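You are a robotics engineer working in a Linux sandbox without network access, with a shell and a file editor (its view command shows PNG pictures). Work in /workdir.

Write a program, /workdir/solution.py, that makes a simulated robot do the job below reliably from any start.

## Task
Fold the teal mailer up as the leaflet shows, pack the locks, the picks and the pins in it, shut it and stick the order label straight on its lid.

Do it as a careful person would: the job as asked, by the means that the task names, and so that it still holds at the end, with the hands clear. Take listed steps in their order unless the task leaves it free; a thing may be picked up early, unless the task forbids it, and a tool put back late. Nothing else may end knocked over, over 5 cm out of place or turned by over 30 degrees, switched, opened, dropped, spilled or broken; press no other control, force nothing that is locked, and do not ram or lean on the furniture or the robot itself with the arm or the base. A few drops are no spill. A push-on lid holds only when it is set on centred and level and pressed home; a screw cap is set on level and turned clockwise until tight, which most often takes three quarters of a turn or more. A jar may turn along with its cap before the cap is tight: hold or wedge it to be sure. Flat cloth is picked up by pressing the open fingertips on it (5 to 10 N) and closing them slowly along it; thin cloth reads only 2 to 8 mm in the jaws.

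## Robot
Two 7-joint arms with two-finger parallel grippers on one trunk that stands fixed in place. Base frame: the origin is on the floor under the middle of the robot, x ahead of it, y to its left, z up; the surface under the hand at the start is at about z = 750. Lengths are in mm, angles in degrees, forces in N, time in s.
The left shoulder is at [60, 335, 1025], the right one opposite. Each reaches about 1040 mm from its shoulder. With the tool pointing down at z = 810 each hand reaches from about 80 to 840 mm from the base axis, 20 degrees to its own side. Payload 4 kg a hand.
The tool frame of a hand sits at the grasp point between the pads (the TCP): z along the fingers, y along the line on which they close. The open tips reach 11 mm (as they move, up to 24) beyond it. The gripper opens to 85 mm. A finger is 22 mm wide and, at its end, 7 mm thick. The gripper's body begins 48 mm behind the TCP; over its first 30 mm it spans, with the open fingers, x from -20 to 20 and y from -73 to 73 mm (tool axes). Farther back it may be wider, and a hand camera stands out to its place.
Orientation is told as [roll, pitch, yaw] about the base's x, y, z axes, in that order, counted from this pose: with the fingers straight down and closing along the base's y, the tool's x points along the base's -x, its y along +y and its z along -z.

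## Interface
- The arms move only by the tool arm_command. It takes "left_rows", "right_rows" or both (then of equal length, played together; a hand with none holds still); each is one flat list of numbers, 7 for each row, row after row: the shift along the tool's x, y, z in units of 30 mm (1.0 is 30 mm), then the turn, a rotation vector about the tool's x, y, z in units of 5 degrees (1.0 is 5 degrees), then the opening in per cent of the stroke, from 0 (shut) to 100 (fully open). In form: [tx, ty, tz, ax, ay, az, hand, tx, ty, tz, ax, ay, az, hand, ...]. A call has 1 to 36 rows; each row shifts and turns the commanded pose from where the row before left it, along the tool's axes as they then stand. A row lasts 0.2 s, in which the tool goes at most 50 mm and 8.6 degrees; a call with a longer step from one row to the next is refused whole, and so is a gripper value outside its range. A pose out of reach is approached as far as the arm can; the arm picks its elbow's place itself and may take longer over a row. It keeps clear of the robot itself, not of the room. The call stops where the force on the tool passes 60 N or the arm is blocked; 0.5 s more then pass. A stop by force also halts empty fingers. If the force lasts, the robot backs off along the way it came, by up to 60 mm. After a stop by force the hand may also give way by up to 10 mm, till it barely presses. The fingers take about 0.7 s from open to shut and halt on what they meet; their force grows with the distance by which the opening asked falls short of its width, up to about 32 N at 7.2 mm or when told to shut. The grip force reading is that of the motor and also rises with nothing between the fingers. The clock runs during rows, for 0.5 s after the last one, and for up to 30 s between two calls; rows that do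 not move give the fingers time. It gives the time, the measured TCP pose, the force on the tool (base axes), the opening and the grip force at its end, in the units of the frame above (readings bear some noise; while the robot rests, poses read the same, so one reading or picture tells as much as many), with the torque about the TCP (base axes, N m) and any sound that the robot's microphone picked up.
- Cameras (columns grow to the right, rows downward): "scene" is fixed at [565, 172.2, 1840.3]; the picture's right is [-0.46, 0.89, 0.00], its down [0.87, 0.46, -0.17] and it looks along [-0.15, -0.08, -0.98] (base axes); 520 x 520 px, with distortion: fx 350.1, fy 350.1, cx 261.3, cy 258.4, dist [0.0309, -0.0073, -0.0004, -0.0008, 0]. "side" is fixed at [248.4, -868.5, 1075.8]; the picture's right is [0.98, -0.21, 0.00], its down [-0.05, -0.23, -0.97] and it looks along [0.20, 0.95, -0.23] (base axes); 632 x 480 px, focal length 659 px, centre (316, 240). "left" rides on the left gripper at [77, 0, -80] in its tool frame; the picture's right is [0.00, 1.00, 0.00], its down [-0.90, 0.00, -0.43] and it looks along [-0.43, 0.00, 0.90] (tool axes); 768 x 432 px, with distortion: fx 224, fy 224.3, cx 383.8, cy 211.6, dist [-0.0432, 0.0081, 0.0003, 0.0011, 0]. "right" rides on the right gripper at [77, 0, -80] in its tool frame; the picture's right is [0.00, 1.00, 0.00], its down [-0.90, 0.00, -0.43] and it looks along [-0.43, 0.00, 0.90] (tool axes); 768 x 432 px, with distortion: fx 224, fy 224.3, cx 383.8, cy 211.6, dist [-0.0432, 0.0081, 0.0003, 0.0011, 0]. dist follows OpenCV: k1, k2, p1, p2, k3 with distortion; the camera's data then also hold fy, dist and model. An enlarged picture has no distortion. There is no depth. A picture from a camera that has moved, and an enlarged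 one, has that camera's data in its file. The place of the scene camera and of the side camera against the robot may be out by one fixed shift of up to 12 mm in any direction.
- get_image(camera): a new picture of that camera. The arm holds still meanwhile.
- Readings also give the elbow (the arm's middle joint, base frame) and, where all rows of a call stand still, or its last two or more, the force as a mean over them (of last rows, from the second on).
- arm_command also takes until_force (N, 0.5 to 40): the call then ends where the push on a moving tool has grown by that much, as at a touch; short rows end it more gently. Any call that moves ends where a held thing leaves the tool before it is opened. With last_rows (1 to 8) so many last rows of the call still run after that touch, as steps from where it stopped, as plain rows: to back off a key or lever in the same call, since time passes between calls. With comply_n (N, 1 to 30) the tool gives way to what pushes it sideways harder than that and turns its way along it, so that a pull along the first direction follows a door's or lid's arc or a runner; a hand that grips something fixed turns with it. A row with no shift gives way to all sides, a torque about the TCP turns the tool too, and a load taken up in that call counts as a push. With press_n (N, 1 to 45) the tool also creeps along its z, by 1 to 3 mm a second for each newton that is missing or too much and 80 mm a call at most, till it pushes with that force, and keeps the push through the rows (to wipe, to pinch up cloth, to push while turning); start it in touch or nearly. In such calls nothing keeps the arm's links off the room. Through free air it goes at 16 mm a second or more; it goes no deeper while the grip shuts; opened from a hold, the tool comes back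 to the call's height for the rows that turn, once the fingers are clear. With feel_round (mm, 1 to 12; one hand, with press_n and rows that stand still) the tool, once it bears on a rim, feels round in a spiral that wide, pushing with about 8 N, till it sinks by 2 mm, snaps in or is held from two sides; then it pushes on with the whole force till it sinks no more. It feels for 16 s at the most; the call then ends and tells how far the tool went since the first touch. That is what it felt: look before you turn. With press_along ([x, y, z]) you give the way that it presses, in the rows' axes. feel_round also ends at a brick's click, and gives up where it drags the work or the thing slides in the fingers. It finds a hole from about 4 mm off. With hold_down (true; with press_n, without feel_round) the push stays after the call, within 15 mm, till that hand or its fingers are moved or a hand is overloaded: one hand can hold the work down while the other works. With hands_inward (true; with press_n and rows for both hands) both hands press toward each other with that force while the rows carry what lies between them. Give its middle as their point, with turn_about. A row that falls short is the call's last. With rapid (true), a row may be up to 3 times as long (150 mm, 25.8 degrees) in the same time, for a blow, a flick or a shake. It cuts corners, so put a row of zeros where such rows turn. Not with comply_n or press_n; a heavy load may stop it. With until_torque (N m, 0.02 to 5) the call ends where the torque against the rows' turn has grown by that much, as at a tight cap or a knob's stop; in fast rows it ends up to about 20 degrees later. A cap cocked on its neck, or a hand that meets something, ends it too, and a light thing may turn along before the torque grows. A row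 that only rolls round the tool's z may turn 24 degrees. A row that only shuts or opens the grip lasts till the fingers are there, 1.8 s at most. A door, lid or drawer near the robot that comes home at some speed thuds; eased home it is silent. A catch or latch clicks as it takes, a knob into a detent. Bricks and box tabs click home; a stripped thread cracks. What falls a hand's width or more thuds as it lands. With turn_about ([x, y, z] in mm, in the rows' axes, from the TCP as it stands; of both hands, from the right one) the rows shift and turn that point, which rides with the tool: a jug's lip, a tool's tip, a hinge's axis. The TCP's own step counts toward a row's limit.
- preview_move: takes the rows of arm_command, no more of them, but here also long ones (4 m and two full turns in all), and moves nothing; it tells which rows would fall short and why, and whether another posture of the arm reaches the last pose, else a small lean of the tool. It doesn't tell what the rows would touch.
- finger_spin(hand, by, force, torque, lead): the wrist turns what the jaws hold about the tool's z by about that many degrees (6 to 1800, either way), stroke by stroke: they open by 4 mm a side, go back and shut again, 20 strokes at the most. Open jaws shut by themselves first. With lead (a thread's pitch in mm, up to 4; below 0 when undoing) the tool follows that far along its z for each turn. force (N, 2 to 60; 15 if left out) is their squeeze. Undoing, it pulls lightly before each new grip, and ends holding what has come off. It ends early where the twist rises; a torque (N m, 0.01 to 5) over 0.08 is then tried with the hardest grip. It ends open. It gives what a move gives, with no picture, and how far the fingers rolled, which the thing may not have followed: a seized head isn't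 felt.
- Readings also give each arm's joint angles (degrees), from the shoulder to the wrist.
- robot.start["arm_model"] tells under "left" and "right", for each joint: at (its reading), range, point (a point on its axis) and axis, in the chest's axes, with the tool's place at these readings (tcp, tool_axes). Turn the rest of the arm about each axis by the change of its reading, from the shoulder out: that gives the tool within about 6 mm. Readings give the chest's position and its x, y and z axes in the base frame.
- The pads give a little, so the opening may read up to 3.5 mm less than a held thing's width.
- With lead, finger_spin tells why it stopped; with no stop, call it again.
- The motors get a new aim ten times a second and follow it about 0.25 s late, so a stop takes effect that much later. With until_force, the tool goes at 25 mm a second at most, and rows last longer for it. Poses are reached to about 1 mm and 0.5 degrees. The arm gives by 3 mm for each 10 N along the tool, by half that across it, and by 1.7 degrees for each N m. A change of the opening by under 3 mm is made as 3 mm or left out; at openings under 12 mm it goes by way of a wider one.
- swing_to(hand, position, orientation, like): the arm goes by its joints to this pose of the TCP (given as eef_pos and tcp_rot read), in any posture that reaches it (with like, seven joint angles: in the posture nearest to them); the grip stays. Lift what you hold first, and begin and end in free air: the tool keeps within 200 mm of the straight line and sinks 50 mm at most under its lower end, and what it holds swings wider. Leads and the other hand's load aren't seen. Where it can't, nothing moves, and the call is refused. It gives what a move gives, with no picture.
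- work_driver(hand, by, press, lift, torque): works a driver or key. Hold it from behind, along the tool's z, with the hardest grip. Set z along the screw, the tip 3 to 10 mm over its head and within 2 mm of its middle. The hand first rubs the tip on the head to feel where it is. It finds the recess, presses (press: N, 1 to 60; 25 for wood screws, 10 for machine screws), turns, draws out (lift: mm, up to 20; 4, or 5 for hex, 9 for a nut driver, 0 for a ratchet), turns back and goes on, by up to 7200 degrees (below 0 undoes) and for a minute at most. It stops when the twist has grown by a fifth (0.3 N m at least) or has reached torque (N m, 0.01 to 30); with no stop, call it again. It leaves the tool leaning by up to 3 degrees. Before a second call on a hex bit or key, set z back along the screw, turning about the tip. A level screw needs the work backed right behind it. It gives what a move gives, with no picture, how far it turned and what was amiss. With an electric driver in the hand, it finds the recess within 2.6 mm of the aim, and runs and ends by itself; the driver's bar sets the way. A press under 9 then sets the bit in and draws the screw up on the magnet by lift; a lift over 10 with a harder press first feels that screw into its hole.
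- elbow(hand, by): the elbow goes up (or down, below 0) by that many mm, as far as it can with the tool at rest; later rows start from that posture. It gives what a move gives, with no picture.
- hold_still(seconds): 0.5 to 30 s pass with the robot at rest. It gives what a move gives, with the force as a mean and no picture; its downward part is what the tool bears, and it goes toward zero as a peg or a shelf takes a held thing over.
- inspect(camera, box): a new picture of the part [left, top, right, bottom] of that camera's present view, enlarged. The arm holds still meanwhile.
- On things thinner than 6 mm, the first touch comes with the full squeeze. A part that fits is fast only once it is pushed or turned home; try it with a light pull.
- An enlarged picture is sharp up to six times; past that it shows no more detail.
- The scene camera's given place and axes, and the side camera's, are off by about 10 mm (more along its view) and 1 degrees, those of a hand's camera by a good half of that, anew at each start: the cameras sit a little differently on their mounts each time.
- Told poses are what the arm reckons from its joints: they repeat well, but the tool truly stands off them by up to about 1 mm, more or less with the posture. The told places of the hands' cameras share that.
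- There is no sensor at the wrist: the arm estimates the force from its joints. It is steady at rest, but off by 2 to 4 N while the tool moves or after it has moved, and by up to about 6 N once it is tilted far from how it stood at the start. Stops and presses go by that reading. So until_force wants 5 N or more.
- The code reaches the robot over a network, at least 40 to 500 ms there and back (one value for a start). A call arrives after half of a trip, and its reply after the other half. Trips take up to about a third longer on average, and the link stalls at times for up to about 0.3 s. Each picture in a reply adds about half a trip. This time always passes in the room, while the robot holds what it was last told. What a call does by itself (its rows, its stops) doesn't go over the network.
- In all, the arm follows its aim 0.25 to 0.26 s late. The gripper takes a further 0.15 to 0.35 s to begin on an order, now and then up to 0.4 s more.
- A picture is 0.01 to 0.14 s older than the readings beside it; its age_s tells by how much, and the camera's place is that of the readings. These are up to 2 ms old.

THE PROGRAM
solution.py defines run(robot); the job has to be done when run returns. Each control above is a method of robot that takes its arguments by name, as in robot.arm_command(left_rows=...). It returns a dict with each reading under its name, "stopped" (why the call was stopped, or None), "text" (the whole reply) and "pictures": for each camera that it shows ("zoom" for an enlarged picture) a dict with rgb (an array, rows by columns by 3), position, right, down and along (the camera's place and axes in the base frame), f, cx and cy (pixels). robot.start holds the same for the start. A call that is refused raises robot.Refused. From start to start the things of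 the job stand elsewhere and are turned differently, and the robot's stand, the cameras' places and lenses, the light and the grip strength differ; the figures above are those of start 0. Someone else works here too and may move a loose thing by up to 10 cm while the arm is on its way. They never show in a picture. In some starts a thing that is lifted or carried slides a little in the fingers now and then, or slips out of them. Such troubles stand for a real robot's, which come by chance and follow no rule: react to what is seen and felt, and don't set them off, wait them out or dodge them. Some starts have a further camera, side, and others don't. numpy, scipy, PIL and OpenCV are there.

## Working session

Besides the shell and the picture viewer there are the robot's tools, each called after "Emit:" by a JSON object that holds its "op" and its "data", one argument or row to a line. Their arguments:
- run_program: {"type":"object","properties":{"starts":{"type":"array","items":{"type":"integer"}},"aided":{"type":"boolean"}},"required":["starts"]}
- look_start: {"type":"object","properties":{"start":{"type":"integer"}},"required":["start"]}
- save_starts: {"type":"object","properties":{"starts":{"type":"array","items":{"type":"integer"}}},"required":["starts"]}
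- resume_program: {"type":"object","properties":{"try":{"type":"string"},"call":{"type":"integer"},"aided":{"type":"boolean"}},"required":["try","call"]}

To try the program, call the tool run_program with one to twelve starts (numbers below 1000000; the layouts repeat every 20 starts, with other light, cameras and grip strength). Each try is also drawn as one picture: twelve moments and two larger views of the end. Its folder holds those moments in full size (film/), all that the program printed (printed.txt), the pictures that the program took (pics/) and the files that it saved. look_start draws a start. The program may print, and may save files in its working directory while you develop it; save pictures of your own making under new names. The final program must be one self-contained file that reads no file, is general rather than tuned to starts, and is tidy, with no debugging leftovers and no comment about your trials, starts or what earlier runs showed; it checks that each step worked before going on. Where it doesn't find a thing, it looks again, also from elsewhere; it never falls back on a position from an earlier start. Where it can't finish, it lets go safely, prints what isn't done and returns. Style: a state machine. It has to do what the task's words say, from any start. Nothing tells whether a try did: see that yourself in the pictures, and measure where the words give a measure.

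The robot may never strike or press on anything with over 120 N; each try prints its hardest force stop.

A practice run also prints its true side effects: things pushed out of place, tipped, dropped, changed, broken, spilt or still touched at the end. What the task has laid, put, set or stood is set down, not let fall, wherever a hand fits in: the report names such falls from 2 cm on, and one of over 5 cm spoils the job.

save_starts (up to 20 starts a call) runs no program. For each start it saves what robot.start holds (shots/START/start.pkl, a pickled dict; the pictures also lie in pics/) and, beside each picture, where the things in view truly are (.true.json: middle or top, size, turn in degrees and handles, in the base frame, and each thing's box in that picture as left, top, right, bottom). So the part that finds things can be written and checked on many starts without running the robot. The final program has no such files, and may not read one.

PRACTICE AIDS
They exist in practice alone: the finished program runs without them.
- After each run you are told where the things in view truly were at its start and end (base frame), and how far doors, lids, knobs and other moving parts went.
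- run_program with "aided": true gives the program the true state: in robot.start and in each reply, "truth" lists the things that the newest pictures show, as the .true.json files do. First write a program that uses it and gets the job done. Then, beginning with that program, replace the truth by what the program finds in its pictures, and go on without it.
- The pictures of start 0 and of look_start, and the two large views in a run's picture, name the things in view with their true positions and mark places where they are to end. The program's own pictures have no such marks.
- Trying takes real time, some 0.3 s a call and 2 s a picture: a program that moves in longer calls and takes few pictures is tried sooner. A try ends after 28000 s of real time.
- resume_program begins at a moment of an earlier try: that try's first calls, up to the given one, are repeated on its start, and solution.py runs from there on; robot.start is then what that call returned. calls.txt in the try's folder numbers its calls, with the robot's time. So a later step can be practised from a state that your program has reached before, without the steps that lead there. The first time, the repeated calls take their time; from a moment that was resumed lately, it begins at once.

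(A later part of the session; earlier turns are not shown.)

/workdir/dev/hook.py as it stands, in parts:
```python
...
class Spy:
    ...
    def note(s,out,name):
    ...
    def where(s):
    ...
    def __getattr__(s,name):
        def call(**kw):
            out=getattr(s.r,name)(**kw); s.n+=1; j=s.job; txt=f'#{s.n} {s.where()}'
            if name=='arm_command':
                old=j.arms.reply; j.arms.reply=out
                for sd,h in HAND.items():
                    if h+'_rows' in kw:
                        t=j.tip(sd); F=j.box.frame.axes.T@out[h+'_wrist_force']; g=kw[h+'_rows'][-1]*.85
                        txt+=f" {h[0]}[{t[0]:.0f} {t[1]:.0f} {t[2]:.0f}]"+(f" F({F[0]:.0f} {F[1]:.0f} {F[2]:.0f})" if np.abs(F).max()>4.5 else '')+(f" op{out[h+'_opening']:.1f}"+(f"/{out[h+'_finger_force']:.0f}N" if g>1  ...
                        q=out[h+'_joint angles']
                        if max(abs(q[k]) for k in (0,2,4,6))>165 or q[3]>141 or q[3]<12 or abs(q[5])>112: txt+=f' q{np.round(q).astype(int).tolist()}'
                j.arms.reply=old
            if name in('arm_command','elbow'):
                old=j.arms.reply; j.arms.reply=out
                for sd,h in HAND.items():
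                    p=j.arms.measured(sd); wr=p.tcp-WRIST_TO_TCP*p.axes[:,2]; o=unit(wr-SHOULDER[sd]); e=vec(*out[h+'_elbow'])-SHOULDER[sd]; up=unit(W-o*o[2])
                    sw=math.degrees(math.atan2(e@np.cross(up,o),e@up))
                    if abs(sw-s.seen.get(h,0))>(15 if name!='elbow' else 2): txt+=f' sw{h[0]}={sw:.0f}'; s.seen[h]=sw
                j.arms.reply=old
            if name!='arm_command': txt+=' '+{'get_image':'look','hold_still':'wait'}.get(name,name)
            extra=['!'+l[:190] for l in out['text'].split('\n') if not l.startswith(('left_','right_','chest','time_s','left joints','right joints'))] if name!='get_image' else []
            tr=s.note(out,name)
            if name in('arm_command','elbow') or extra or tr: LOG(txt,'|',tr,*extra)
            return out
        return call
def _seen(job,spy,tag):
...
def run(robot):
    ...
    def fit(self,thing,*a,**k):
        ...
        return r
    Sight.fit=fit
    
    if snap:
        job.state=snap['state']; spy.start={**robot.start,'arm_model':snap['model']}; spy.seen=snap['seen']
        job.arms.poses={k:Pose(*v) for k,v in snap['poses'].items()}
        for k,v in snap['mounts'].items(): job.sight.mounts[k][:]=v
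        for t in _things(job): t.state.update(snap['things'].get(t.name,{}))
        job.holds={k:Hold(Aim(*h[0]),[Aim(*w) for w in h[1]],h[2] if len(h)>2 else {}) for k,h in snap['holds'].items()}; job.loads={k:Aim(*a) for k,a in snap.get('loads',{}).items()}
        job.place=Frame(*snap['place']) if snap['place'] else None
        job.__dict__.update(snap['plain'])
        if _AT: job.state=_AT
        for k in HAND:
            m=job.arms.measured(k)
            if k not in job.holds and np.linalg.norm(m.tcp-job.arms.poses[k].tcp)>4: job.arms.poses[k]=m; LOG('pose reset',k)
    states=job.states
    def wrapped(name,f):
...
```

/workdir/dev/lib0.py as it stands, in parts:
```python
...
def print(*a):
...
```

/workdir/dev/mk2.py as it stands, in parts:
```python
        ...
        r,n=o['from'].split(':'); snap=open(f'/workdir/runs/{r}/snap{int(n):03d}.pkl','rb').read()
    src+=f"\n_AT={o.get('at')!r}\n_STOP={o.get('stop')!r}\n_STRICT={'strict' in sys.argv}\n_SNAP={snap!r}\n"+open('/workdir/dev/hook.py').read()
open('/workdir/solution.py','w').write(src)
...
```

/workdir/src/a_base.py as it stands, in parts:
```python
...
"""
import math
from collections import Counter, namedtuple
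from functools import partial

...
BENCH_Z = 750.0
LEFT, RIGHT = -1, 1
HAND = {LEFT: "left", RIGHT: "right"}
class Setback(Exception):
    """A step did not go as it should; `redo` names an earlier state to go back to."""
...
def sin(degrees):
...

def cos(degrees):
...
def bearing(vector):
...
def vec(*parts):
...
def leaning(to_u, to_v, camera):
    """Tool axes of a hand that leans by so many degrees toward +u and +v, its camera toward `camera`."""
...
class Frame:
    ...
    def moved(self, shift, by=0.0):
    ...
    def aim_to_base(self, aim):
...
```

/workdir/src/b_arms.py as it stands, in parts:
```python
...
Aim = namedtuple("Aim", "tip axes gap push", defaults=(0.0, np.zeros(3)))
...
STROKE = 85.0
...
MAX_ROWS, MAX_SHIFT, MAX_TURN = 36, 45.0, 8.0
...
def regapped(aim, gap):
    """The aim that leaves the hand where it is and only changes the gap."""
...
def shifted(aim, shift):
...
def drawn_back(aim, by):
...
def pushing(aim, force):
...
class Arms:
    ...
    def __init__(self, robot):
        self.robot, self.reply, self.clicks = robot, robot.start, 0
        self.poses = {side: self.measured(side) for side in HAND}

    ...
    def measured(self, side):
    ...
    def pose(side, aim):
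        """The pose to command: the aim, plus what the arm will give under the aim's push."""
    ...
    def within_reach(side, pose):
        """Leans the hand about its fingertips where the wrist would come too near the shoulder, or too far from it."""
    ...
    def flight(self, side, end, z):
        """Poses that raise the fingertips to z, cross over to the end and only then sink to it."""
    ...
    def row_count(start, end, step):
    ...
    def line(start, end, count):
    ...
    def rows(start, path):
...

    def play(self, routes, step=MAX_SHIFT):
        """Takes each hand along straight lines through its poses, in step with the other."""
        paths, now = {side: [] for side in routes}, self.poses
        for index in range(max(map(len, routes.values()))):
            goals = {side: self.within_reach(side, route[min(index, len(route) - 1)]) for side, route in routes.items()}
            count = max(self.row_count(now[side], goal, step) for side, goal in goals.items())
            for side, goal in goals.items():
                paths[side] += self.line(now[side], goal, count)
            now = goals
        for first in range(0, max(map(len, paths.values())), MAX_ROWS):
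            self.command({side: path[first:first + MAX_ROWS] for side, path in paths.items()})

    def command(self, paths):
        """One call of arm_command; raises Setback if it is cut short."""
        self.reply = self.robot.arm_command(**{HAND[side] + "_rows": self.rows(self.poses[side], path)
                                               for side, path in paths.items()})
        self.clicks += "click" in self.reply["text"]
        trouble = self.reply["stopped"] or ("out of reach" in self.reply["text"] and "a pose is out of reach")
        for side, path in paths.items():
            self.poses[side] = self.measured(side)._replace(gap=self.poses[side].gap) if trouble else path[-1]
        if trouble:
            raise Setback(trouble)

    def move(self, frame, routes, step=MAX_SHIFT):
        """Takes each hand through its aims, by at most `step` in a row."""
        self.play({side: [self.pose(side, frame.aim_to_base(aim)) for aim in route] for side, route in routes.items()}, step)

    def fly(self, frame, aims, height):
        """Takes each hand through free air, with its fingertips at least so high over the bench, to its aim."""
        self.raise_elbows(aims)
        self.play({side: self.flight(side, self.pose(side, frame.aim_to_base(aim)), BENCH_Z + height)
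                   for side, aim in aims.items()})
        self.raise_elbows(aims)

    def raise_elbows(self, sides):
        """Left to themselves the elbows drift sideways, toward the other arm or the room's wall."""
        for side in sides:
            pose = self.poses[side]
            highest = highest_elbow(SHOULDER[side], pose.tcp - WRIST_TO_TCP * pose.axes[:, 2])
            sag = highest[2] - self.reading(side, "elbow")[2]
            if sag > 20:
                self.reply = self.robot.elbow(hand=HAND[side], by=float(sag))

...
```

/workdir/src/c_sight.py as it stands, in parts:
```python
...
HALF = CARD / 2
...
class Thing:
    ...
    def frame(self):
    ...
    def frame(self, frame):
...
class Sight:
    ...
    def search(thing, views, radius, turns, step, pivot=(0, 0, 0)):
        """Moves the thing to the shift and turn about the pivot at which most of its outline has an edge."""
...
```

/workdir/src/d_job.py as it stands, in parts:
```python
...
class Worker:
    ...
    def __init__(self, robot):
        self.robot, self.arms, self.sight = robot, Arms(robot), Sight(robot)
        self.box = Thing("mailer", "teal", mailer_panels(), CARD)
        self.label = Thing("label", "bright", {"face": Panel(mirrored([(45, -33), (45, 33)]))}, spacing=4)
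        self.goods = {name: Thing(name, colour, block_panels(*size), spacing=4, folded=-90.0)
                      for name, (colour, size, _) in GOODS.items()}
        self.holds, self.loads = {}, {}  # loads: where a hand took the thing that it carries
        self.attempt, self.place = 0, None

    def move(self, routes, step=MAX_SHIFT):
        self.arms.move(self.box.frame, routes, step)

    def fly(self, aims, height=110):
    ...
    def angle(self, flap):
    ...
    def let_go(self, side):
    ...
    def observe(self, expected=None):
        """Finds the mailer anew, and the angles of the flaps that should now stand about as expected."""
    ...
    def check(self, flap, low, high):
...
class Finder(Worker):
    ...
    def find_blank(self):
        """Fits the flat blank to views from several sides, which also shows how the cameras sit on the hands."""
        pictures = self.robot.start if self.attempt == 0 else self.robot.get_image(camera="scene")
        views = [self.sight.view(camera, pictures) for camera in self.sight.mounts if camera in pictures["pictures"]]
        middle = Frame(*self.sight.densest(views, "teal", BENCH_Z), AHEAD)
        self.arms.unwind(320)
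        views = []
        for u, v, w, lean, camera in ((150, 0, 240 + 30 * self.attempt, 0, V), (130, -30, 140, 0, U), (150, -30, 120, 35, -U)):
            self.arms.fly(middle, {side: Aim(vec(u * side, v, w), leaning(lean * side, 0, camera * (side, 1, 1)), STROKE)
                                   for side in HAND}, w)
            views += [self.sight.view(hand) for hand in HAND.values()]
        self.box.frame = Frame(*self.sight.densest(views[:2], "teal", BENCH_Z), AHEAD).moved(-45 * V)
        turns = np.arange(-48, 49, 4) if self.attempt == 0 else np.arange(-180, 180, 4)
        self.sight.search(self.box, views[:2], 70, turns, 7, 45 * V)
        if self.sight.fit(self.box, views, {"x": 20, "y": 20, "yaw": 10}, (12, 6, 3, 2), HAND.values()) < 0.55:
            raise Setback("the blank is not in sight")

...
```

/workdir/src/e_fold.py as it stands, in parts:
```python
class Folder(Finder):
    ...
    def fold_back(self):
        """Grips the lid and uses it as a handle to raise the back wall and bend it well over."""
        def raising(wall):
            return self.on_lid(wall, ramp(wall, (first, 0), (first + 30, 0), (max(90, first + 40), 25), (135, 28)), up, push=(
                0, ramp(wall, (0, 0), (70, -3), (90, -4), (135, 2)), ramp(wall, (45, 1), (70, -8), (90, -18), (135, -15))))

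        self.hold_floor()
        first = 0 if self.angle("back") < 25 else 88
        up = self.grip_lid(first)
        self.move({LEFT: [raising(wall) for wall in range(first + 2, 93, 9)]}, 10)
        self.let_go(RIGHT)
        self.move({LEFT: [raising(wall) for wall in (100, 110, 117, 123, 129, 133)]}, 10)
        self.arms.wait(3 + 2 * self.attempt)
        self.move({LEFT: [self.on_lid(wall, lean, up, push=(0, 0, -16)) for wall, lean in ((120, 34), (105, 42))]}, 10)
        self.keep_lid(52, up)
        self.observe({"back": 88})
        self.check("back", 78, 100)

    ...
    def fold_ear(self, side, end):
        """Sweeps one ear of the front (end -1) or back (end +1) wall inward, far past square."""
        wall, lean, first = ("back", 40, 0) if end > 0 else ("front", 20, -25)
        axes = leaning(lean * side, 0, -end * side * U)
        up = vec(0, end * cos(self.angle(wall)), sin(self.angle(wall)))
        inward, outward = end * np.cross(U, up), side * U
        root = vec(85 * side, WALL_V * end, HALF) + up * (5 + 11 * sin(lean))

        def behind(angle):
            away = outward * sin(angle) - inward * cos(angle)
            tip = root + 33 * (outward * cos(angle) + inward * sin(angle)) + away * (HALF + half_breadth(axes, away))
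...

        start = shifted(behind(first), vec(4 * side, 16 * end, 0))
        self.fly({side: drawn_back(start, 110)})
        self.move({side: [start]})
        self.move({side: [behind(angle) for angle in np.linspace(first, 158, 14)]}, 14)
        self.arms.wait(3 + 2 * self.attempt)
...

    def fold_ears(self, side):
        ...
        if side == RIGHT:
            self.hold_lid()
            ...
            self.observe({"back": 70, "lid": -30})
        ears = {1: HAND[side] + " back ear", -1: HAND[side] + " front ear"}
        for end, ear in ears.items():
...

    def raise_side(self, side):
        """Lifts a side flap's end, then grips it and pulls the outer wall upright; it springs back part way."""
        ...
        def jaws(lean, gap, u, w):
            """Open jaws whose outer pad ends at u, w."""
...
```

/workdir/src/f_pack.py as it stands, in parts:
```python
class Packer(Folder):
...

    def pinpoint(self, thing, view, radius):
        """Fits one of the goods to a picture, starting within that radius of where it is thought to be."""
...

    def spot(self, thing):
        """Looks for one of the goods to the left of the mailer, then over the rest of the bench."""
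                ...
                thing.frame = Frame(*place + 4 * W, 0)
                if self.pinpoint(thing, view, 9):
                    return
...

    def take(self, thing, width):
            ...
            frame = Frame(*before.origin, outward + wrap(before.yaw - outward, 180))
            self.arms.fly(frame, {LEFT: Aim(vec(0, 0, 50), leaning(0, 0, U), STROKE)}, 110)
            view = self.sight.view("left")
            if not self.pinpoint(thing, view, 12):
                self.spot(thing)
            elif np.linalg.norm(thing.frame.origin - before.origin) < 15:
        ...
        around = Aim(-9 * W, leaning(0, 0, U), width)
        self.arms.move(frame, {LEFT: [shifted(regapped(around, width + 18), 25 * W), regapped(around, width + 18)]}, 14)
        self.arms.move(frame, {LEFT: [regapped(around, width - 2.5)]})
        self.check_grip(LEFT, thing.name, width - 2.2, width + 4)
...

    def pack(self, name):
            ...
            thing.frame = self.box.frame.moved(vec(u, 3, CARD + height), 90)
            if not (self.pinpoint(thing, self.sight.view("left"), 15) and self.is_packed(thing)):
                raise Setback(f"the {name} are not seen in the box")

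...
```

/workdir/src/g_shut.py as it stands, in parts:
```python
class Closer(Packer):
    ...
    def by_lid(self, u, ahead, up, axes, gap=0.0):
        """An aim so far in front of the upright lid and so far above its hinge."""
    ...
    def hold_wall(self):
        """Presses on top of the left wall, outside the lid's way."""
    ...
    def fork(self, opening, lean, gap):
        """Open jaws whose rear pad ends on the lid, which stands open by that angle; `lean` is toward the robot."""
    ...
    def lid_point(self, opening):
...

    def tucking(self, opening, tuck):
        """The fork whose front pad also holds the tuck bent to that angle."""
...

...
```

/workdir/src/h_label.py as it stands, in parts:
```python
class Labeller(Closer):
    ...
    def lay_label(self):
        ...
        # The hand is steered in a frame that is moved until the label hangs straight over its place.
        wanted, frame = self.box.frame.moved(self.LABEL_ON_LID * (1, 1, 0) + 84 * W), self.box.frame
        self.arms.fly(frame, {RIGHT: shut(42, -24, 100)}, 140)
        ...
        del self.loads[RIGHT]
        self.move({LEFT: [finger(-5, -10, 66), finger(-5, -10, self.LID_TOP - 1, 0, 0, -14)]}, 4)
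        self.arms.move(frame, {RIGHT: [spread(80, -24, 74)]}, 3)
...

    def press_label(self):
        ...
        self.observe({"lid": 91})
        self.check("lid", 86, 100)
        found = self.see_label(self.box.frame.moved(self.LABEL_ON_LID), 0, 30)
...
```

View /tmp/a.png

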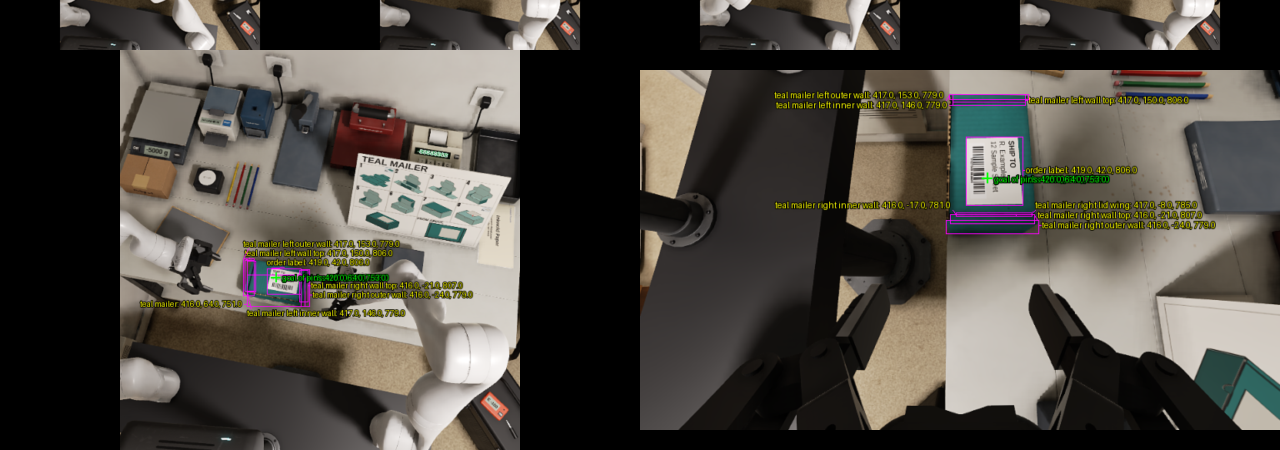

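```bash
cd /workdir; for s in 9 15; do echo "--- $s"; awk '/== pack the pins/{p=1} /== crease the tuck/{p=0} p' runs/070_start$s/log.txt | cut -c1-150 | grep -v elbow| head -24; done
```

```text
--- 9
== pack the pins #232 t=556 try 0 real=1290
#233 spot l[-339 -19 225] swl=-10 | 
  SEEN pins 0.86 0.1s [-1.6  0.3 -4.6] 0.2
#235 take l[-313 -37 74] | 
  SEEN pins 0.83 0.1s [-3.4  0.9 -5.4] -0.3
#237 take l[-313 -35 19] | pins(-251,-42,17;89,t0)
#238 take l[-313 -35 16] | 
SETBACK the fingers do not hold the pins
#240 free_hands l[-311 -34 82] | 
#241 free_hands r[167 -37 150] | 
#242 observe l[-164 -40 145] r[166 -38 150] | 
  SEEN mailer 0.69 1.2s err(-0.1,-1.3;0.1) lid=-22/-28? Lfront_ear=84/89 Lback_ear=85/89? Linner=92/85 Rback_ear=84/89? Rwing=4/-1 Rinner=95/87
== pack the pins #244 t=575 try 1 real=1318
#245 spot l[-340 -19 225] | 
  SEEN pins 0.70 0.1s [ 0.7  1.2 -0.4] 0.3
#247 take l[-249 -44 70] | 
  SEEN pins 0.78 0.1s [-0.9  1.  -1.3] -0.2
#249 take l[-249 -41 15] | 
#250 take l[-249 -41 12] op31.7/7N | 
#251 pack l[-158 0 45] op31.7/7N swl=13 | pins(-158,3,49;-90,t0)
#252 pack l[-3 2 85] op31.7/7N | pins(-3,4,89;-90,t0)
#253 pack l[-2 3 13] F(-0 1 11) op31.7/7N | pins(-2,5,17;-90,t1)
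#254 pack l[-4 2 95] | locks(-46,3,11;-90,t0) picks(43,5,11;-90,t0) pins(-2,4,11;-90,t0)
#255 pack l[-1 24 120] | 
--- 15
== pack the pins #240 t=610 try 0 real=1454
#241 spot l[-339 77 228] swl=-18 | 
  SEEN pins 0.73 0.1s [-1.1  0.8 -4.7] -0.6
#243 take l[-367 58 77] | 
  SEEN pins 0.68 0.1s [-5.2  0.3 -7.7] -0.3
#246 take l[-370 62 24] | 
#247 take l[-370 62 24] | 
SETBACK the fingers do not hold the pins
#249 free_hands l[-370 62 92] | 
#250 free_hands r[165 -35 153] | 
#251 observe l[-163 -43 148] r[164 -35 152] swl=17 | 
  SEEN mailer 0.67 1.2s err(0.8,0.4;0.7) Lfront_ear=85/89 Lback_ear=84/89? Linner=95/85 Rfront_ear=85/89 Rback_ear=84/89? Rwing=70/-1 Rtop=97/91
== pack the pins #253 t=634 try 1 real=1483
#254 spot l[-339 75 228] swl=-2 | 
  SEEN pins 0.74 0.1s [-0.9  0.7 -4.4] -0.4
#256 take l[-368 57 77] | 
  SEEN pins 0.68 0.1s [-5.1  0.4 -7.7] -0.3
#258 take l[-370 60 24] | 
#259 take l[-370 60 22] op31.7/7N | 
#260 pack l[-159 1 48] op31.7/7N swl=31 | pins(-159,7,43;-90,t0)
#262 pack l[-5 5 88] op31.7/7N | pins(-4,11,84;-90,t0)
#263 pack l[-5 6 16] F(-2 -1 8) op31.7/10N | pins(-5,11,11;-90,t0)
#264 pack l[-4 5 97] | 
#265 pack l[-2 27 123] | 
```

```bash
cd /workdir; cat > dev/ed.py <<'E'
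def sub(f,a,b):
    f='/workdir/'+f; s=open(f).read(); assert s.count(a)==1,(f,a[:60],s.count(a)); open(f,'w').write(s.replace(a,b))
def between(f,a,b,new):
    f='/workdir/'+f; s=open(f).read(); assert s.count(a)==1,(f,a[:60],s.count(a)); i=s.index(a); j=s.index(b,i) if b else len(s); open(f,'w').write(s[:i]+new+s[j:])
E
python3 - <<'E'
exec(open('/workdir/dev/ed.py').read())
f='src/a_base.py'
sub(f,'import math\n','import math\nimport re\n')
f='src/b_arms.py'
sub(f,'''        self.robot, self.reply, self.clicks = robot, robot.start, 0
''','''        self.robot, self.reply = robot, robot.start
        self.loads = {}  # for a hand that carries something, the aim at which it took it
''')
between(f,'    def play(self','    def move(self','''    def play(self, routes, step=MAX_SHIFT):
        """Takes each hand along straight lines through its poses, in step with the other."""
        paths, now = {side: [] for side in routes}, self.poses
        for index in range(max(map(len, routes.values()))):
            goals = {side: self.within_reach(side, route[min(index, len(route) - 1)]) for side, route in routes.items()}
            count = max(self.row_count(now[side], goal, step) for side, goal in goals.items())
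            for side, goal in goals.items():
                paths[side] += self.line(now[side], goal, count)
            now = goals
        for first in range(0, max(map(len, paths.values())), MAX_ROWS):
            self.command({side: path[first:first + MAX_ROWS] for side, path in paths.items()})

    def command(self, paths):
        """One call of arm_command; raises Setback if it is cut short, unless only a flap slid out of the jaws."""
        self.reply = self.robot.arm_command(**{HAND[side] + "_rows": self.rows(self.poses[side], path)
                                               for side, path in paths.items()})
        trouble = self.reply["stopped"] or ("out of reach" in self.reply["text"] and "a pose is out of reach")
        if not trouble:
            self.poses.update({side: path[-1] for side, path in paths.items()})
            return
        paths = {side: paths.get(side, [pose]) for side, pose in self.poses.items()}
        self.poses = {side: self.measured(side)._replace(gap=pose.gap) for side, pose in self.poses.items()}
        slid_out = re.search(r"row (\\d+).*left the tool", trouble)
        if self.loads or not slid_out:
            raise Setback(trouble)
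        self.play({side: path[min(int(slid_out[1]), len(path) - 1):] for side, path in paths.items()})

''')
between(f,'        self.raise_elbows(aims)\n        self.play({side: self.flight','    def raise_elbows','''        ends = {side: self.pose(side, frame.aim_to_base(aim)) for side, aim in aims.items()}
        self.raise_elbows(aims)
        self.play({side: self.flight(side, end, BENCH_Z + height) for side, end in ends.items()})
        self.raise_elbows(aims)
        for side, end in ends.items():
            if np.linalg.norm(self.measured(side).tcp - self.poses[side].tcp) > 3:
                self.poses[side] = self.measured(side)
                self.play({side: [end]})

''')
sub(f,'''        self.clicks += "click" in self.reply["text"]
''','')
f='src/d_job.py'
sub(f,'''        self.holds, self.loads = {}, {}  # loads: where a hand took the thing that it carries
''','''        self.holds, self.loads = {}, self.arms.loads
''')
f='src/e_fold.py'
sub(f,'self.check("back", 78, 100)','self.check("back", 78, 118)')
sub(f,'''        self.fly({side: drawn_back(start, 110)})
        self.move({side: [start]})
''','''        clear = shifted(start, vec(4 * side, 14 * min(end, 0), 0))
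        self.fly({side: drawn_back(clear, 110)})
        self.move({side: [clear, start]})
''')
between(f,'        ears = {1: HAND','    def raise_side','''        for end, ear in ((1, HAND[side] + " back ear"), (-1, HAND[side] + " front ear")):
            if self.angle(ear) < 70:
                self.fold_ear(side, end)
                self.observe({ear: 86})
                self.check(ear, 70, 135)

''')
f='src/f_pack.py'
between(f,'    def pinpoint(self','    def spot','''    def pinpoint(self, thing, views, radius):
        """Fits one of the goods, starting within that radius of where it is thought to be; its height takes two views."""
        self.sight.search(thing, views, radius, np.arange(-90, 90, 10), 3)
        return self.sight.fit(thing, views, {"x": 4, "y": 4, "z": 6 if len(views) > 1 else 1, "yaw": 8}, (5, 3, 2)) > 0.55

''')
sub(f,'if self.pinpoint(thing, view, 9):','if self.pinpoint(thing, [view], 9):')
sub(f,'''            self.arms.fly(frame, {LEFT: Aim(vec(0, 0, 50), leaning(0, 0, U), STROKE)}, 110)
            view = self.sight.view("left")
            if not self.pinpoint(thing, view, 12):
''','''            views = []
            for v, height in ((50, 110), (-30, 70)):
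                self.arms.fly(frame, {LEFT: Aim(vec(0, v, 55), leaning(0, 0, U), STROKE)}, height)
                views.append(self.sight.view("left"))
            if not self.pinpoint(thing, views, 12):
''')
sub(f,'''        self.arms.move(frame, {LEFT: [shifted(regapped(around, width + 18), 25 * W), regapped(around, width + 18)]}, 14)
''','''        self.arms.move(frame, {LEFT: [shifted(regapped(around, width + 18), up * W) for up in (45, 20, 0)]}, 14)
''')
sub(f,'self.pinpoint(thing, self.sight.view("left"), 15)','self.pinpoint(thing, [self.sight.view("left")], 15)')
f='src/g_shut.py'
between(f,'    def tucking(self',None,'''    def tucking(self, opening, tuck, lever=24):
        """The fork whose front pad, so far from the tuck's crease, also holds the tuck bent to that angle."""
        slope = opening - tuck
        span = (100 * vec(cos(opening), sin(opening)) + lever * vec(cos(slope), sin(slope))
                + HALF * vec(-sin(slope), cos(slope)) - self.lid_point(opening))
        return self.fork(opening, -bearing(span), np.linalg.norm(span))

    def shut_lid(self):
        """One finger pushes the lid down while the other steers the tuck in behind the front wall."""
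        self.hold_wall()
        self.let_go(RIGHT)
        if self.angle("lid") < 20:
            first, astride = 115, self.by_lid(10, 40 - STROKE / 2, self.PUSH_AT, leaning(0, 0, U), STROKE)
        else:
            first = max(90 - self.angle("lid"), 35)
            astride = self.fork(first + 5, 0, STROKE)
        self.fly({RIGHT: astride}, 210)
        self.move({RIGHT: [self.fork(opening, 0, STROKE) for opening in np.linspace(first, 35, 9)]}, 12)
        self.move({RIGHT: [self.fork(35, 0, 70), *(self.tucking(*key) for key in (
            (35, 80), (35, 97), (35, 114), (35, 114), (28, 114), (19, 112), (14, 107, 18), (9, 102, 12)))]}, 5)
        self.move({RIGHT: [self.fork(*key) for key in ((8, 11, 42), (7, 9, 47), (6, 7, 52), (4, 5, 57), (2, 5, 57))]}, 4)
        self.move({RIGHT: [pushing(self.fork(0, 5, 57), -12 * W)]}, 2)
        self.move({RIGHT: [shifted(self.fork(0, 5, 57), 80 * W)]})
        self.let_go(LEFT)
        self.observe({"lid": 91, "tuck": 90, "left wing": 90, "right wing": 90})
        self.check("lid", 78, 105)


''')
f='src/h_label.py'
sub(f,'self.check("lid", 86, 100)','self.check("lid", 78, 105)')
sub(f,'self.box.frame.moved(self.LABEL_ON_LID * (1, 1, 0) + 84 * W)','self.box.frame.moved(self.LABEL_ON_LID + (-2, 0, 27))')
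sub(f,'self.LID_TOP - 1, 0, 0, -14','self.LID_TOP, 0, 0, -12')
f='dev/hook.py'
sub(f,"            tr=s.note(out,name)\n","""            tr=s.note(out,name)
            if name in('arm_command','elbow','swing_to'):
                with open('joints.txt','a') as f: _b.print(s.n,s.where(),name[:3],*[np.round(out[h+'_joint angles']).astype(int).tolist() for h in HAND.values()],file=f)
""")
sub(f,"job.loads={k:Aim(*a) for k,a in snap.get('loads',{}).items()}","job.loads.update({k:Aim(*a) for k,a in snap.get('loads',{}).items()})")
sub(f,"not l.startswith(('left_',","not l.startswith(('stops so far','left_',")
E
grep -n clicks src/*.py; python3 dev/mk2.py
```

```text
(no output)
```

Emit:
{"op": "run_program", "data": {
  "starts": [2,17,18,13],
  "aided": true
}}

```text
start 2: the program ran to its end; ended at 1048 s after 384 calls; force stops 0; side effects: none; picture: runs/071_start2/film.png
truly, at the start (base frame, mm): teal mailer middle [320.0, -35.0, 751.0], turned -117.0 degrees; locks middle [351.0, 356.0, 767.0], turned -7.0 degrees; teal mailer inside top [324.0, -37.0, 753.0], turned -117.0 degrees; picks middle [325.0, 219.0, 767.0], turned -5.0 degrees; pins middle [338.0, 287.0, 767.0], turned -14.0 degrees; order label middle [341.0, -412.0, 825.0], turned -90.0 degrees; label cassette middle [570.0, 270.0, 774.0], turned -90.0 degrees; pencil middle [590.0, 197.0, 753.0], turned -90.0 degrees; pencil middle [590.0, 173.0, 753.0], turned -90.0 degrees; goods board middle [338.0, 287.0, 754.0], turned -10.0 degrees; pencil middle [590.0, 149.0, 753.0], turned -90.0 degrees; teal mailer left inner wall middle [399.0, 123.0, 751.0], turned to -0.0 degrees (shut 90.0, open 0.0); pencil middle [590.0, 125.0, 753.0], turned -90.0 degrees; teal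 mailer left wall top middle [386.0, 96.0, 751.0], turned to -0.0 degrees (shut 90.0, open 0.0); parcel middle [542.0, 470.0, 785.0], turned -90.0 degrees; teal mailer right lid wing middle [418.0, -192.0, 751.0], turned to 0.0 degrees (shut 90.0, open 0.0)
truly, at the end (base frame, mm): teal mailer middle [387.0, -39.0, 751.0], turned -94.0 degrees; locks middle [390.0, 11.0, 761.0], turned 175.0 degrees; teal mailer inside top [391.0, -39.0, 753.0], turned -94.0 degrees; picks middle [377.0, -78.0, 761.0], turned 175.0 degrees; pins middle [386.0, -34.0, 761.0], turned 175.0 degrees; order label middle [389.0, -59.0, 806.0], turned -94.0 degrees; teal mailer right wall top middle [380.0, -124.0, 806.0], turned to 92.4 degrees (shut 90.0, open 0.0); teal mailer left wall top middle [393.0, 46.0, 806.0], turned to 93.5 degrees (shut 90.0, open 0.0); teal mailer left front ear middle [364.0, 48.0, 778.0], turned to 89.4 degrees (shut 90.0, open 0.0); teal mailer right outer wall middle [380.0, -127.0, 779.0], turned to 89.5 degrees (shut 90.0, open 0.0); teal mailer right front ear middle [351.0, -121.0, 778.0], turned to 89.4 degrees (shut 90.0, open 0.0); teal mailer left outer wall middle [394.0, 49.0, 779.0], turned to 89.5 degrees (shut 90.0, open 0.0); teal mailer right inner wall middle [380.0, -120.0, 780.0], turned to 86.9 degrees (shut 90.0, open 0.0); teal mailer right lid wing middle [382.0, -111.0, 785.0], turned to 103.3 degrees (shut 90.0, open 0.0); teal mailer left lid wing middle [394.0, 37.0, 784.0], turned to 91.2 degrees (shut 90.0, open 0.0); teal mailer left inner wall middle [393.0, 42.0, 779.0], turned to 85.7 degrees (shut 90.0, open 0.0)
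truly, parts that move: teal mailer left inner wall turns from 90 (shut) to 0 (open) degrees: -0 at the start, -0 to 110 on the way, 85.7 at the end; teal mailer left wall top turns from 90 (shut) to 0 (open) degrees: -0 at the start, -3 to 98 on the way, 93.5 at the end; teal mailer right lid wing turns from 90 (shut) to 0 (open) degrees: 0 at the start, -9.5 to 172 on the way, 103.3 at the end; teal mailer lid turns from 90 (shut) to 0 (open) degrees: -0 at the start, -77.1 to 95.9 on the way, 91.5 at the end; teal mailer right back ear turns from 90 (shut) to 0 (open) degrees: 0 at the start, -1.2 to 145.7 on the way, 89.4 at the end; teal mailer back wall turns from 90 (shut) to 0 (open) degrees: -0 at the start, -0 to 138.7 on the way, 91.2 at the end; teal mailer tuck flap turns from 90 (shut) to 0 (open) degrees: -0 at the start, -0 to 140.7 on the way, 88 at the end; teal mailer left back ear turns from 90 (shut) to 0 (open) degrees: 0 at the start, -6.3 to 150.4 on the way, 89.4 at the end
Setback in 'pack the locks': the locks slipped out of the fingers
Setback in 'shut the lid': the lid flap stands at 50 degrees
Setback in 'shut the lid': the lid flap stands at 69 degrees
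The mailer is folded, packed, shut and labelled.

start 17: the program ran to its end; ended at 582 s after 219 calls; force stops 0; side effects: none; picture: runs/071_start17/film.png
truly, at the start (base frame, mm): teal mailer middle [344.0, -61.0, 751.0], turned -79.0 degrees; locks middle [348.0, 236.0, 767.0], turned 176.0 degrees; teal mailer inside top [347.0, -61.0, 753.0], turned -79.0 degrees; picks middle [365.0, 375.0, 767.0], turned 178.0 degrees; pins middle [357.0, 305.0, 767.0], turned 169.0 degrees; order label middle [341.0, -410.0, 825.0], turned -89.0 degrees; label cassette middle [570.0, 270.0, 774.0], turned -90.0 degrees; goods board middle [357.0, 305.0, 754.0], turned 173.0 degrees; parcel middle [542.0, 470.0, 785.0], turned -90.0 degrees; pencil middle [590.0, 197.0, 753.0], turned -90.0 degrees; postal scale tare key middle [645.0, 402.0, 776.0], slid to -0.0 (shut 0.0, open 3.0); pencil middle [590.0, 173.0, 753.0], turned -90.0 degrees; teal mailer back wall middle [421.0, -46.0, 751.0], turned to -0.0 degrees (shut 90.0, open 0.0); teal mailer right back ear middle [440.0, -152.0, 751.0], turned to 0.0 degrees (shut 90.0, open 0.0); teal mailer lid middle [497.0, -32.0, 751.0], turned to -0.0 degrees (shut 90.0, open 0.0); teal mailer right lid wing middle [516.0, -127.0, 751.0], turned to 0.0 degrees (shut 90.0, open 0.0)
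truly, at the end (base frame, mm): teal mailer middle [377.0, -37.0, 751.0], turned -89.0 degrees; locks middle [348.0, 236.0, 767.0], turned 176.0 degrees; teal mailer inside top [381.0, -37.0, 753.0], turned -89.0 degrees; picks middle [365.0, 375.0, 767.0], turned 178.0 degrees; pins middle [357.0, 305.0, 767.0], turned 169.0 degrees; order label middle [341.0, -410.0, 825.0], turned -89.0 degrees; teal mailer right wall top middle [379.0, -122.0, 806.0], turned to 92.3 degrees (shut 90.0, open 0.0); teal mailer right lid wing middle [456.0, -132.0, 851.0], turned to -1.2 degrees (shut 90.0, open 0.0); teal mailer left wall top middle [375.0, 48.0, 806.0], turned to 93.9 degrees (shut 90.0, open 0.0); teal mailer right outer wall middle [379.0, -125.0, 779.0], turned to 89.5 degrees (shut 90.0, open 0.0); teal mailer right inner wall middle [379.0, -118.0, 780.0], turned to 87.0 degrees (shut 90.0, open 0.0); teal mailer right front ear middle [350.0, -122.0, 778.0], turned to 89.4 degrees (shut 90.0, open 0.0); teal mailer left front ear middle [346.0, 48.0, 778.0], turned to 89.4 degrees (shut 90.0, open 0.0); teal mailer right back ear middle [408.0, -121.0, 778.0], turned to 89.4 degrees (shut 90.0, open 0.0); teal mailer left outer wall middle [375.0, 52.0, 779.0], turned to 89.5 degrees (shut 90.0, open 0.0); teal mailer left lid wing middle [452.0, 62.0, 851.0], turned to -0.4 degrees (shut 90.0, open 0.0)
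truly, parts that move: postal scale tare key slides from 0 (shut) to 3 (open) mm: -0 at the start, -0 to -0 on the way, -0 at the end; teal mailer back wall turns from 90 (shut) to 0 (open) degrees: -0 at the start, -0 to 134.8 on the way, 89.2 at the end; teal mailer right back ear turns from 90 (shut) to 0 (open) degrees: 0 at the start, -0.9 to 149.6 on the way, 89.4 at the end; teal mailer lid turns from 90 (shut) to 0 (open) degrees: -0 at the start, -72.9 to 93.6 on the way, -27.5 at the end; teal mailer right lid wing turns from 90 (shut) to 0 (open) degrees: 0 at the start, -4.2 to 0 on the way, -1.2 at the end; teal mailer right outer wall turns from 90 (shut) to 0 (open) degrees: -0 at the start, -0 to 89.9 on the way, 89.5 at the end; teal mailer right inner wall turns from 90 (shut) to 0 (open) degrees: -0 at the start, -1.2 to 107.2 on the way, 87 at the end; teal mailer left back ear turns from 90 (shut) to 0 (open) degrees: 0 at the start, -1 to 153.6 on the way, 90 at the end
Setback in 'make room': stopped in row 5 (left hand): the arm was blocked (upper arm on something outside); the commanded pose is now the measured one
Setback in 'make room': stopped in row 3 (left hand): the arm was blocked (upper arm on something outside); the commanded pose is now the measured one
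Setback in 'make room': stopped in row 4 (left hand): the arm was blocked (upper arm on something outside); the commanded pose is now the measured one
Setback in 'make room': stopped in row 3 (left hand): the arm was blocked (upper arm on something outside); the commanded pose is now the measured one
Not done: make room, pack the locks, pack the picks, pack the pins, crease the tuck, crease the wings, shut the lid, fetch the label, lay the label, press the label down

start 18: the program ran to its end; ended at 753 s after 326 calls; force stops 0; side effects: none; picture: runs/071_start18/film.png
truly, at the start (base frame, mm): teal mailer middle [354.0, -87.0, 751.0], turned -83.0 degrees; locks middle [486.0, 220.0, 767.0], turned -88.0 degrees; teal mailer inside top [358.0, -87.0, 753.0], turned -83.0 degrees; picks middle [346.0, 223.0, 767.0], turned -86.0 degrees; pins middle [416.0, 222.0, 767.0], turned -95.0 degrees; order label middle [403.0, -459.0, 825.0], turned -90.0 degrees; teal mailer right lid wing middle [522.0, -164.0, 751.0], turned to 0.0 degrees (shut 90.0, open 0.0); teal mailer right back ear middle [444.0, -184.0, 751.0], turned to 0.0 degrees (shut 90.0, open 0.0); teal mailer lid middle [509.0, -68.0, 751.0], turned to -0.0 degrees (shut 90.0, open 0.0); teal mailer back wall middle [432.0, -77.0, 751.0], turned to -0.0 degrees (shut 90.0, open 0.0); teal mailer tuck flap middle [582.0, -58.0, 751.0], turned to -0.0 degrees (shut 90.0, open 0.0); teal mailer right outer wall middle [369.0, -202.0, 751.0], turned to -0.0 degrees (shut 90.0, open 0.0); teal mailer right wall top middle [372.0, -233.0, 751.0], turned to -0.0 degrees (shut 90.0, open 0.0); label cassette middle [620.0, 220.0, 774.0], turned -90.0 degrees; teal mailer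 right inner wall middle [376.0, -263.0, 751.0], turned to -0.0 degrees (shut 90.0, open 0.0); goods board middle [416.0, 222.0, 754.0], turned -91.0 degrees
truly, at the end (base frame, mm): teal mailer middle [400.0, -93.0, 751.0], turned -96.0 degrees; locks middle [385.0, -35.0, 761.0], turned 175.0 degrees; teal mailer inside top [404.0, -93.0, 753.0], turned -96.0 degrees; picks middle [379.0, -142.0, 761.0], turned 177.0 degrees; pins middle [381.0, -84.0, 761.0], turned 174.0 degrees; order label middle [403.0, -459.0, 825.0], turned -90.0 degrees; teal mailer left lid wing middle [464.0, -3.0, 857.0], turned to 8.9 degrees (shut 90.0, open 0.0); teal mailer right lid wing middle [446.0, -195.0, 857.0], turned to 1.0 degrees (shut 90.0, open 0.0); teal mailer right wall top middle [391.0, -178.0, 806.0], turned to 92.3 degrees (shut 90.0, open 0.0); teal mailer tuck flap middle [466.0, -100.0, 929.0], turned to 0.6 degrees (shut 90.0, open 0.0); teal mailer left wall top middle [409.0, -8.0, 806.0], turned to 93.9 degrees (shut 90.0, open 0.0); teal mailer right outer wall middle [390.0, -181.0, 779.0], turned to 89.5 degrees (shut 90.0, open 0.0); teal mailer right front ear middle [361.0, -174.0, 778.0], turned to 89.4 degrees (shut 90.0, open 0.0); teal mailer right inner wall middle [391.0, -174.0, 780.0], turned to 86.9 degrees (shut 90.0, open 0.0); teal mailer lid middle [457.0, -99.0, 856.0], turned to -8.1 degrees (shut 90.0, open 0.0); teal mailer right back ear middle [419.0, -181.0, 777.0], turned to 89.4 degrees (shut 90.0, open 0.0)
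truly, parts that move: teal mailer right lid wing turns from 90 (shut) to 0 (open) degrees: 0 at the start, 0 to 2.2 on the way, 1 at the end; teal mailer right back ear turns from 90 (shut) to 0 (open) degrees: 0 at the start, -1.2 to 139.6 on the way, 89.4 at the end; teal mailer lid turns from 90 (shut) to 0 (open) degrees: -0 at the start, -76.7 to 94.8 on the way, -8.1 at the end; teal mailer back wall turns from 90 (shut) to 0 (open) degrees: -0 at the start, -0 to 138.2 on the way, 90.7 at the end; teal mailer tuck flap turns from 90 (shut) to 0 (open) degrees: -0 at the start, -0 to 10.4 on the way, 0.6 at the end; teal mailer right outer wall turns from 90 (shut) to 0 (open) degrees: -0 at the start, -0 to 90 on the way, 89.5 at the end; teal mailer right wall top turns from 90 (shut) to 0 (open) degrees: -0 at the start, -0 to 99 on the way, 92.3 at the end; teal mailer right inner wall turns from 90 (shut) to 0 (open) degrees: -0 at the start, -8.2 to 108.3 on the way, 86.9 at the end
Setback in 'pack the pins': stopped in row 13 (left hand): the held thing left the tool; the commanded pose is now the measured one
Setback in 'crease the tuck': the tuck flap stands at -0 degrees
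Setback in 'crease the tuck': the tuck flap stands at -1 degrees
Setback in 'crease the tuck': the tuck flap stands at -1 degrees
Setback in 'crease the tuck': the tuck flap stands at -0 degrees
Not done: crease the tuck, crease the wings, shut the lid, fetch the label, lay the label, press the label down

start 13: the program ran to its end; ended at 696 s after 286 calls; force stops 0; side effects: none; picture: runs/071_start13/film.png
truly, at the start (base frame, mm): teal mailer middle [528.0, 44.0, 751.0], turned -114.0 degrees; locks middle [555.0, 316.0, 767.0], turned 171.0 degrees; teal mailer inside top [532.0, 42.0, 753.0], turned -114.0 degrees; picks middle [585.0, 453.0, 767.0], turned 173.0 degrees; pins middle [570.0, 384.0, 767.0], turned 164.0 degrees; order label middle [540.0, -350.0, 825.0], turned -90.0 degrees; teal mailer right outer wall middle [480.0, -62.0, 751.0], turned to -0.0 degrees (shut 90.0, open 0.0); teal mailer right front ear middle [413.0, -22.0, 751.0], turned to -0.0 degrees (shut 90.0, open 0.0); teal mailer right wall top middle [468.0, -90.0, 751.0], turned to -0.0 degrees (shut 90.0, open 0.0); teal mailer right inner wall middle [455.0, -118.0, 751.0], turned to -0.0 degrees (shut 90.0, open 0.0); teal mailer right back ear middle [555.0, -86.0, 751.0], turned to 0.0 degrees (shut 90.0, open 0.0); teal mailer front wall middle [456.0, 76.0, 751.0], turned to 0.0 degrees (shut 90.0, open 0.0); teal mailer back wall middle [600.0, 11.0, 751.0], turned to -0.0 degrees (shut 90.0, open 0.0); teal mailer right lid wing middle [631.0, -109.0, 751.0], turned to 0.0 degrees (shut 90.0, open 0.0); teal mailer left front ear middle [501.0, 173.0, 751.0], turned to -0.0 degrees (shut 90.0, open 0.0); teal mailer lid middle [671.0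, -20.0, 751.0], turned to -0.0 degrees (shut 90.0, open 0.0)
truly, at the end (base frame, mm): teal mailer middle [471.0, -26.0, 751.0], turned -96.0 degrees; locks middle [555.0, 316.0, 767.0], turned 171.0 degrees; teal mailer inside top [475.0, -27.0, 753.0], turned -96.0 degrees; picks middle [585.0, 453.0, 767.0], turned 173.0 degrees; pins middle [570.0, 384.0, 767.0], turned 164.0 degrees; order label middle [540.0, -350.0, 825.0], turned -90.0 degrees; teal mailer left inner wall middle [481.0, 72.0, 812.0], turned to 72.4 degrees (shut 90.0, open 0.0); teal mailer left wall top middle [484.0, 96.0, 798.0], turned to 33.3 degrees (shut 90.0, open 0.0); teal mailer right lid wing middle [537.0, -130.0, 852.0], turned to -1.2 degrees (shut 90.0, open 0.0); teal mailer right wall top middle [463.0, -111.0, 806.0], turned to 91.7 degrees (shut 90.0, open 0.0); teal mailer left front ear middle [451.0, 63.0, 778.0], turned to 85.8 degrees (shut 90.0, open 0.0); teal mailer left lid wing middle [556.0, 63.0, 852.0], turned to -0.2 degrees (shut 90.0, open 0.0); teal mailer left outer wall middle [482.0, 79.0, 773.0], turned to 51.7 degrees (shut 90.0, open 0.0); teal mailer right outer wall middle [462.0, -114.0, 779.0], turned to 89.5 degrees (shut 90.0, open 0.0); teal mailer right front ear middle [433.0, -108.0, 778.0], turned to 89.4 degrees (shut 90.0, open 0.0); teal mailer right inner wall middle [463.0, -107.0, 780.0], turned to 87.5 degrees (shut 90.0, open 0.0)
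truly, parts that move: teal mailer right outer wall turns from 90 (shut) to 0 (open) degrees: -0 at the start, -0 to 90.1 on the way, 89.5 at the end; teal mailer right front ear turns from 90 (shut) to 0 (open) degrees: -0 at the start, -59 to 148.5 on the way, 89.4 at the end; teal mailer right wall top turns from 90 (shut) to 0 (open) degrees: -0 at the start, -3.2 to 97.5 on the way, 91.7 at the end; teal mailer right inner wall turns from 90 (shut) to 0 (open) degrees: -0 at the start, -0 to 105.8 on the way, 87.5 at the end; teal mailer right back ear turns from 90 (shut) to 0 (open) degrees: 0 at the start, 0 to 152.5 on the way, 89.4 at the end; teal mailer front wall turns from 90 (shut) to 0 (open) degrees: 0 at the start, -0.1 to 155 on the way, 89.3 at the end; teal mailer back wall turns from 90 (shut) to 0 (open) degrees: -0 at the start, -0 to 134.1 on the way, 88.9 at the end; teal mailer right lid wing turns from 90 (shut) to 0 (open) degrees: 0 at the start, -3.8 to 0 on the way, -1.2 at the end
Setback in 'roll the left side': the left wall did not lock
Setback in 'roll the left side': the left wall did not lock
Setback in 'roll the left side': the left wall did not lock
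Setback in 'roll the left side': the left wall did not lock
Not done: roll the left side, make room, pack the locks, pack the picks, pack the pins, crease the tuck, crease the wings, shut the lid, fetch the label, lay the label, press the label down
```

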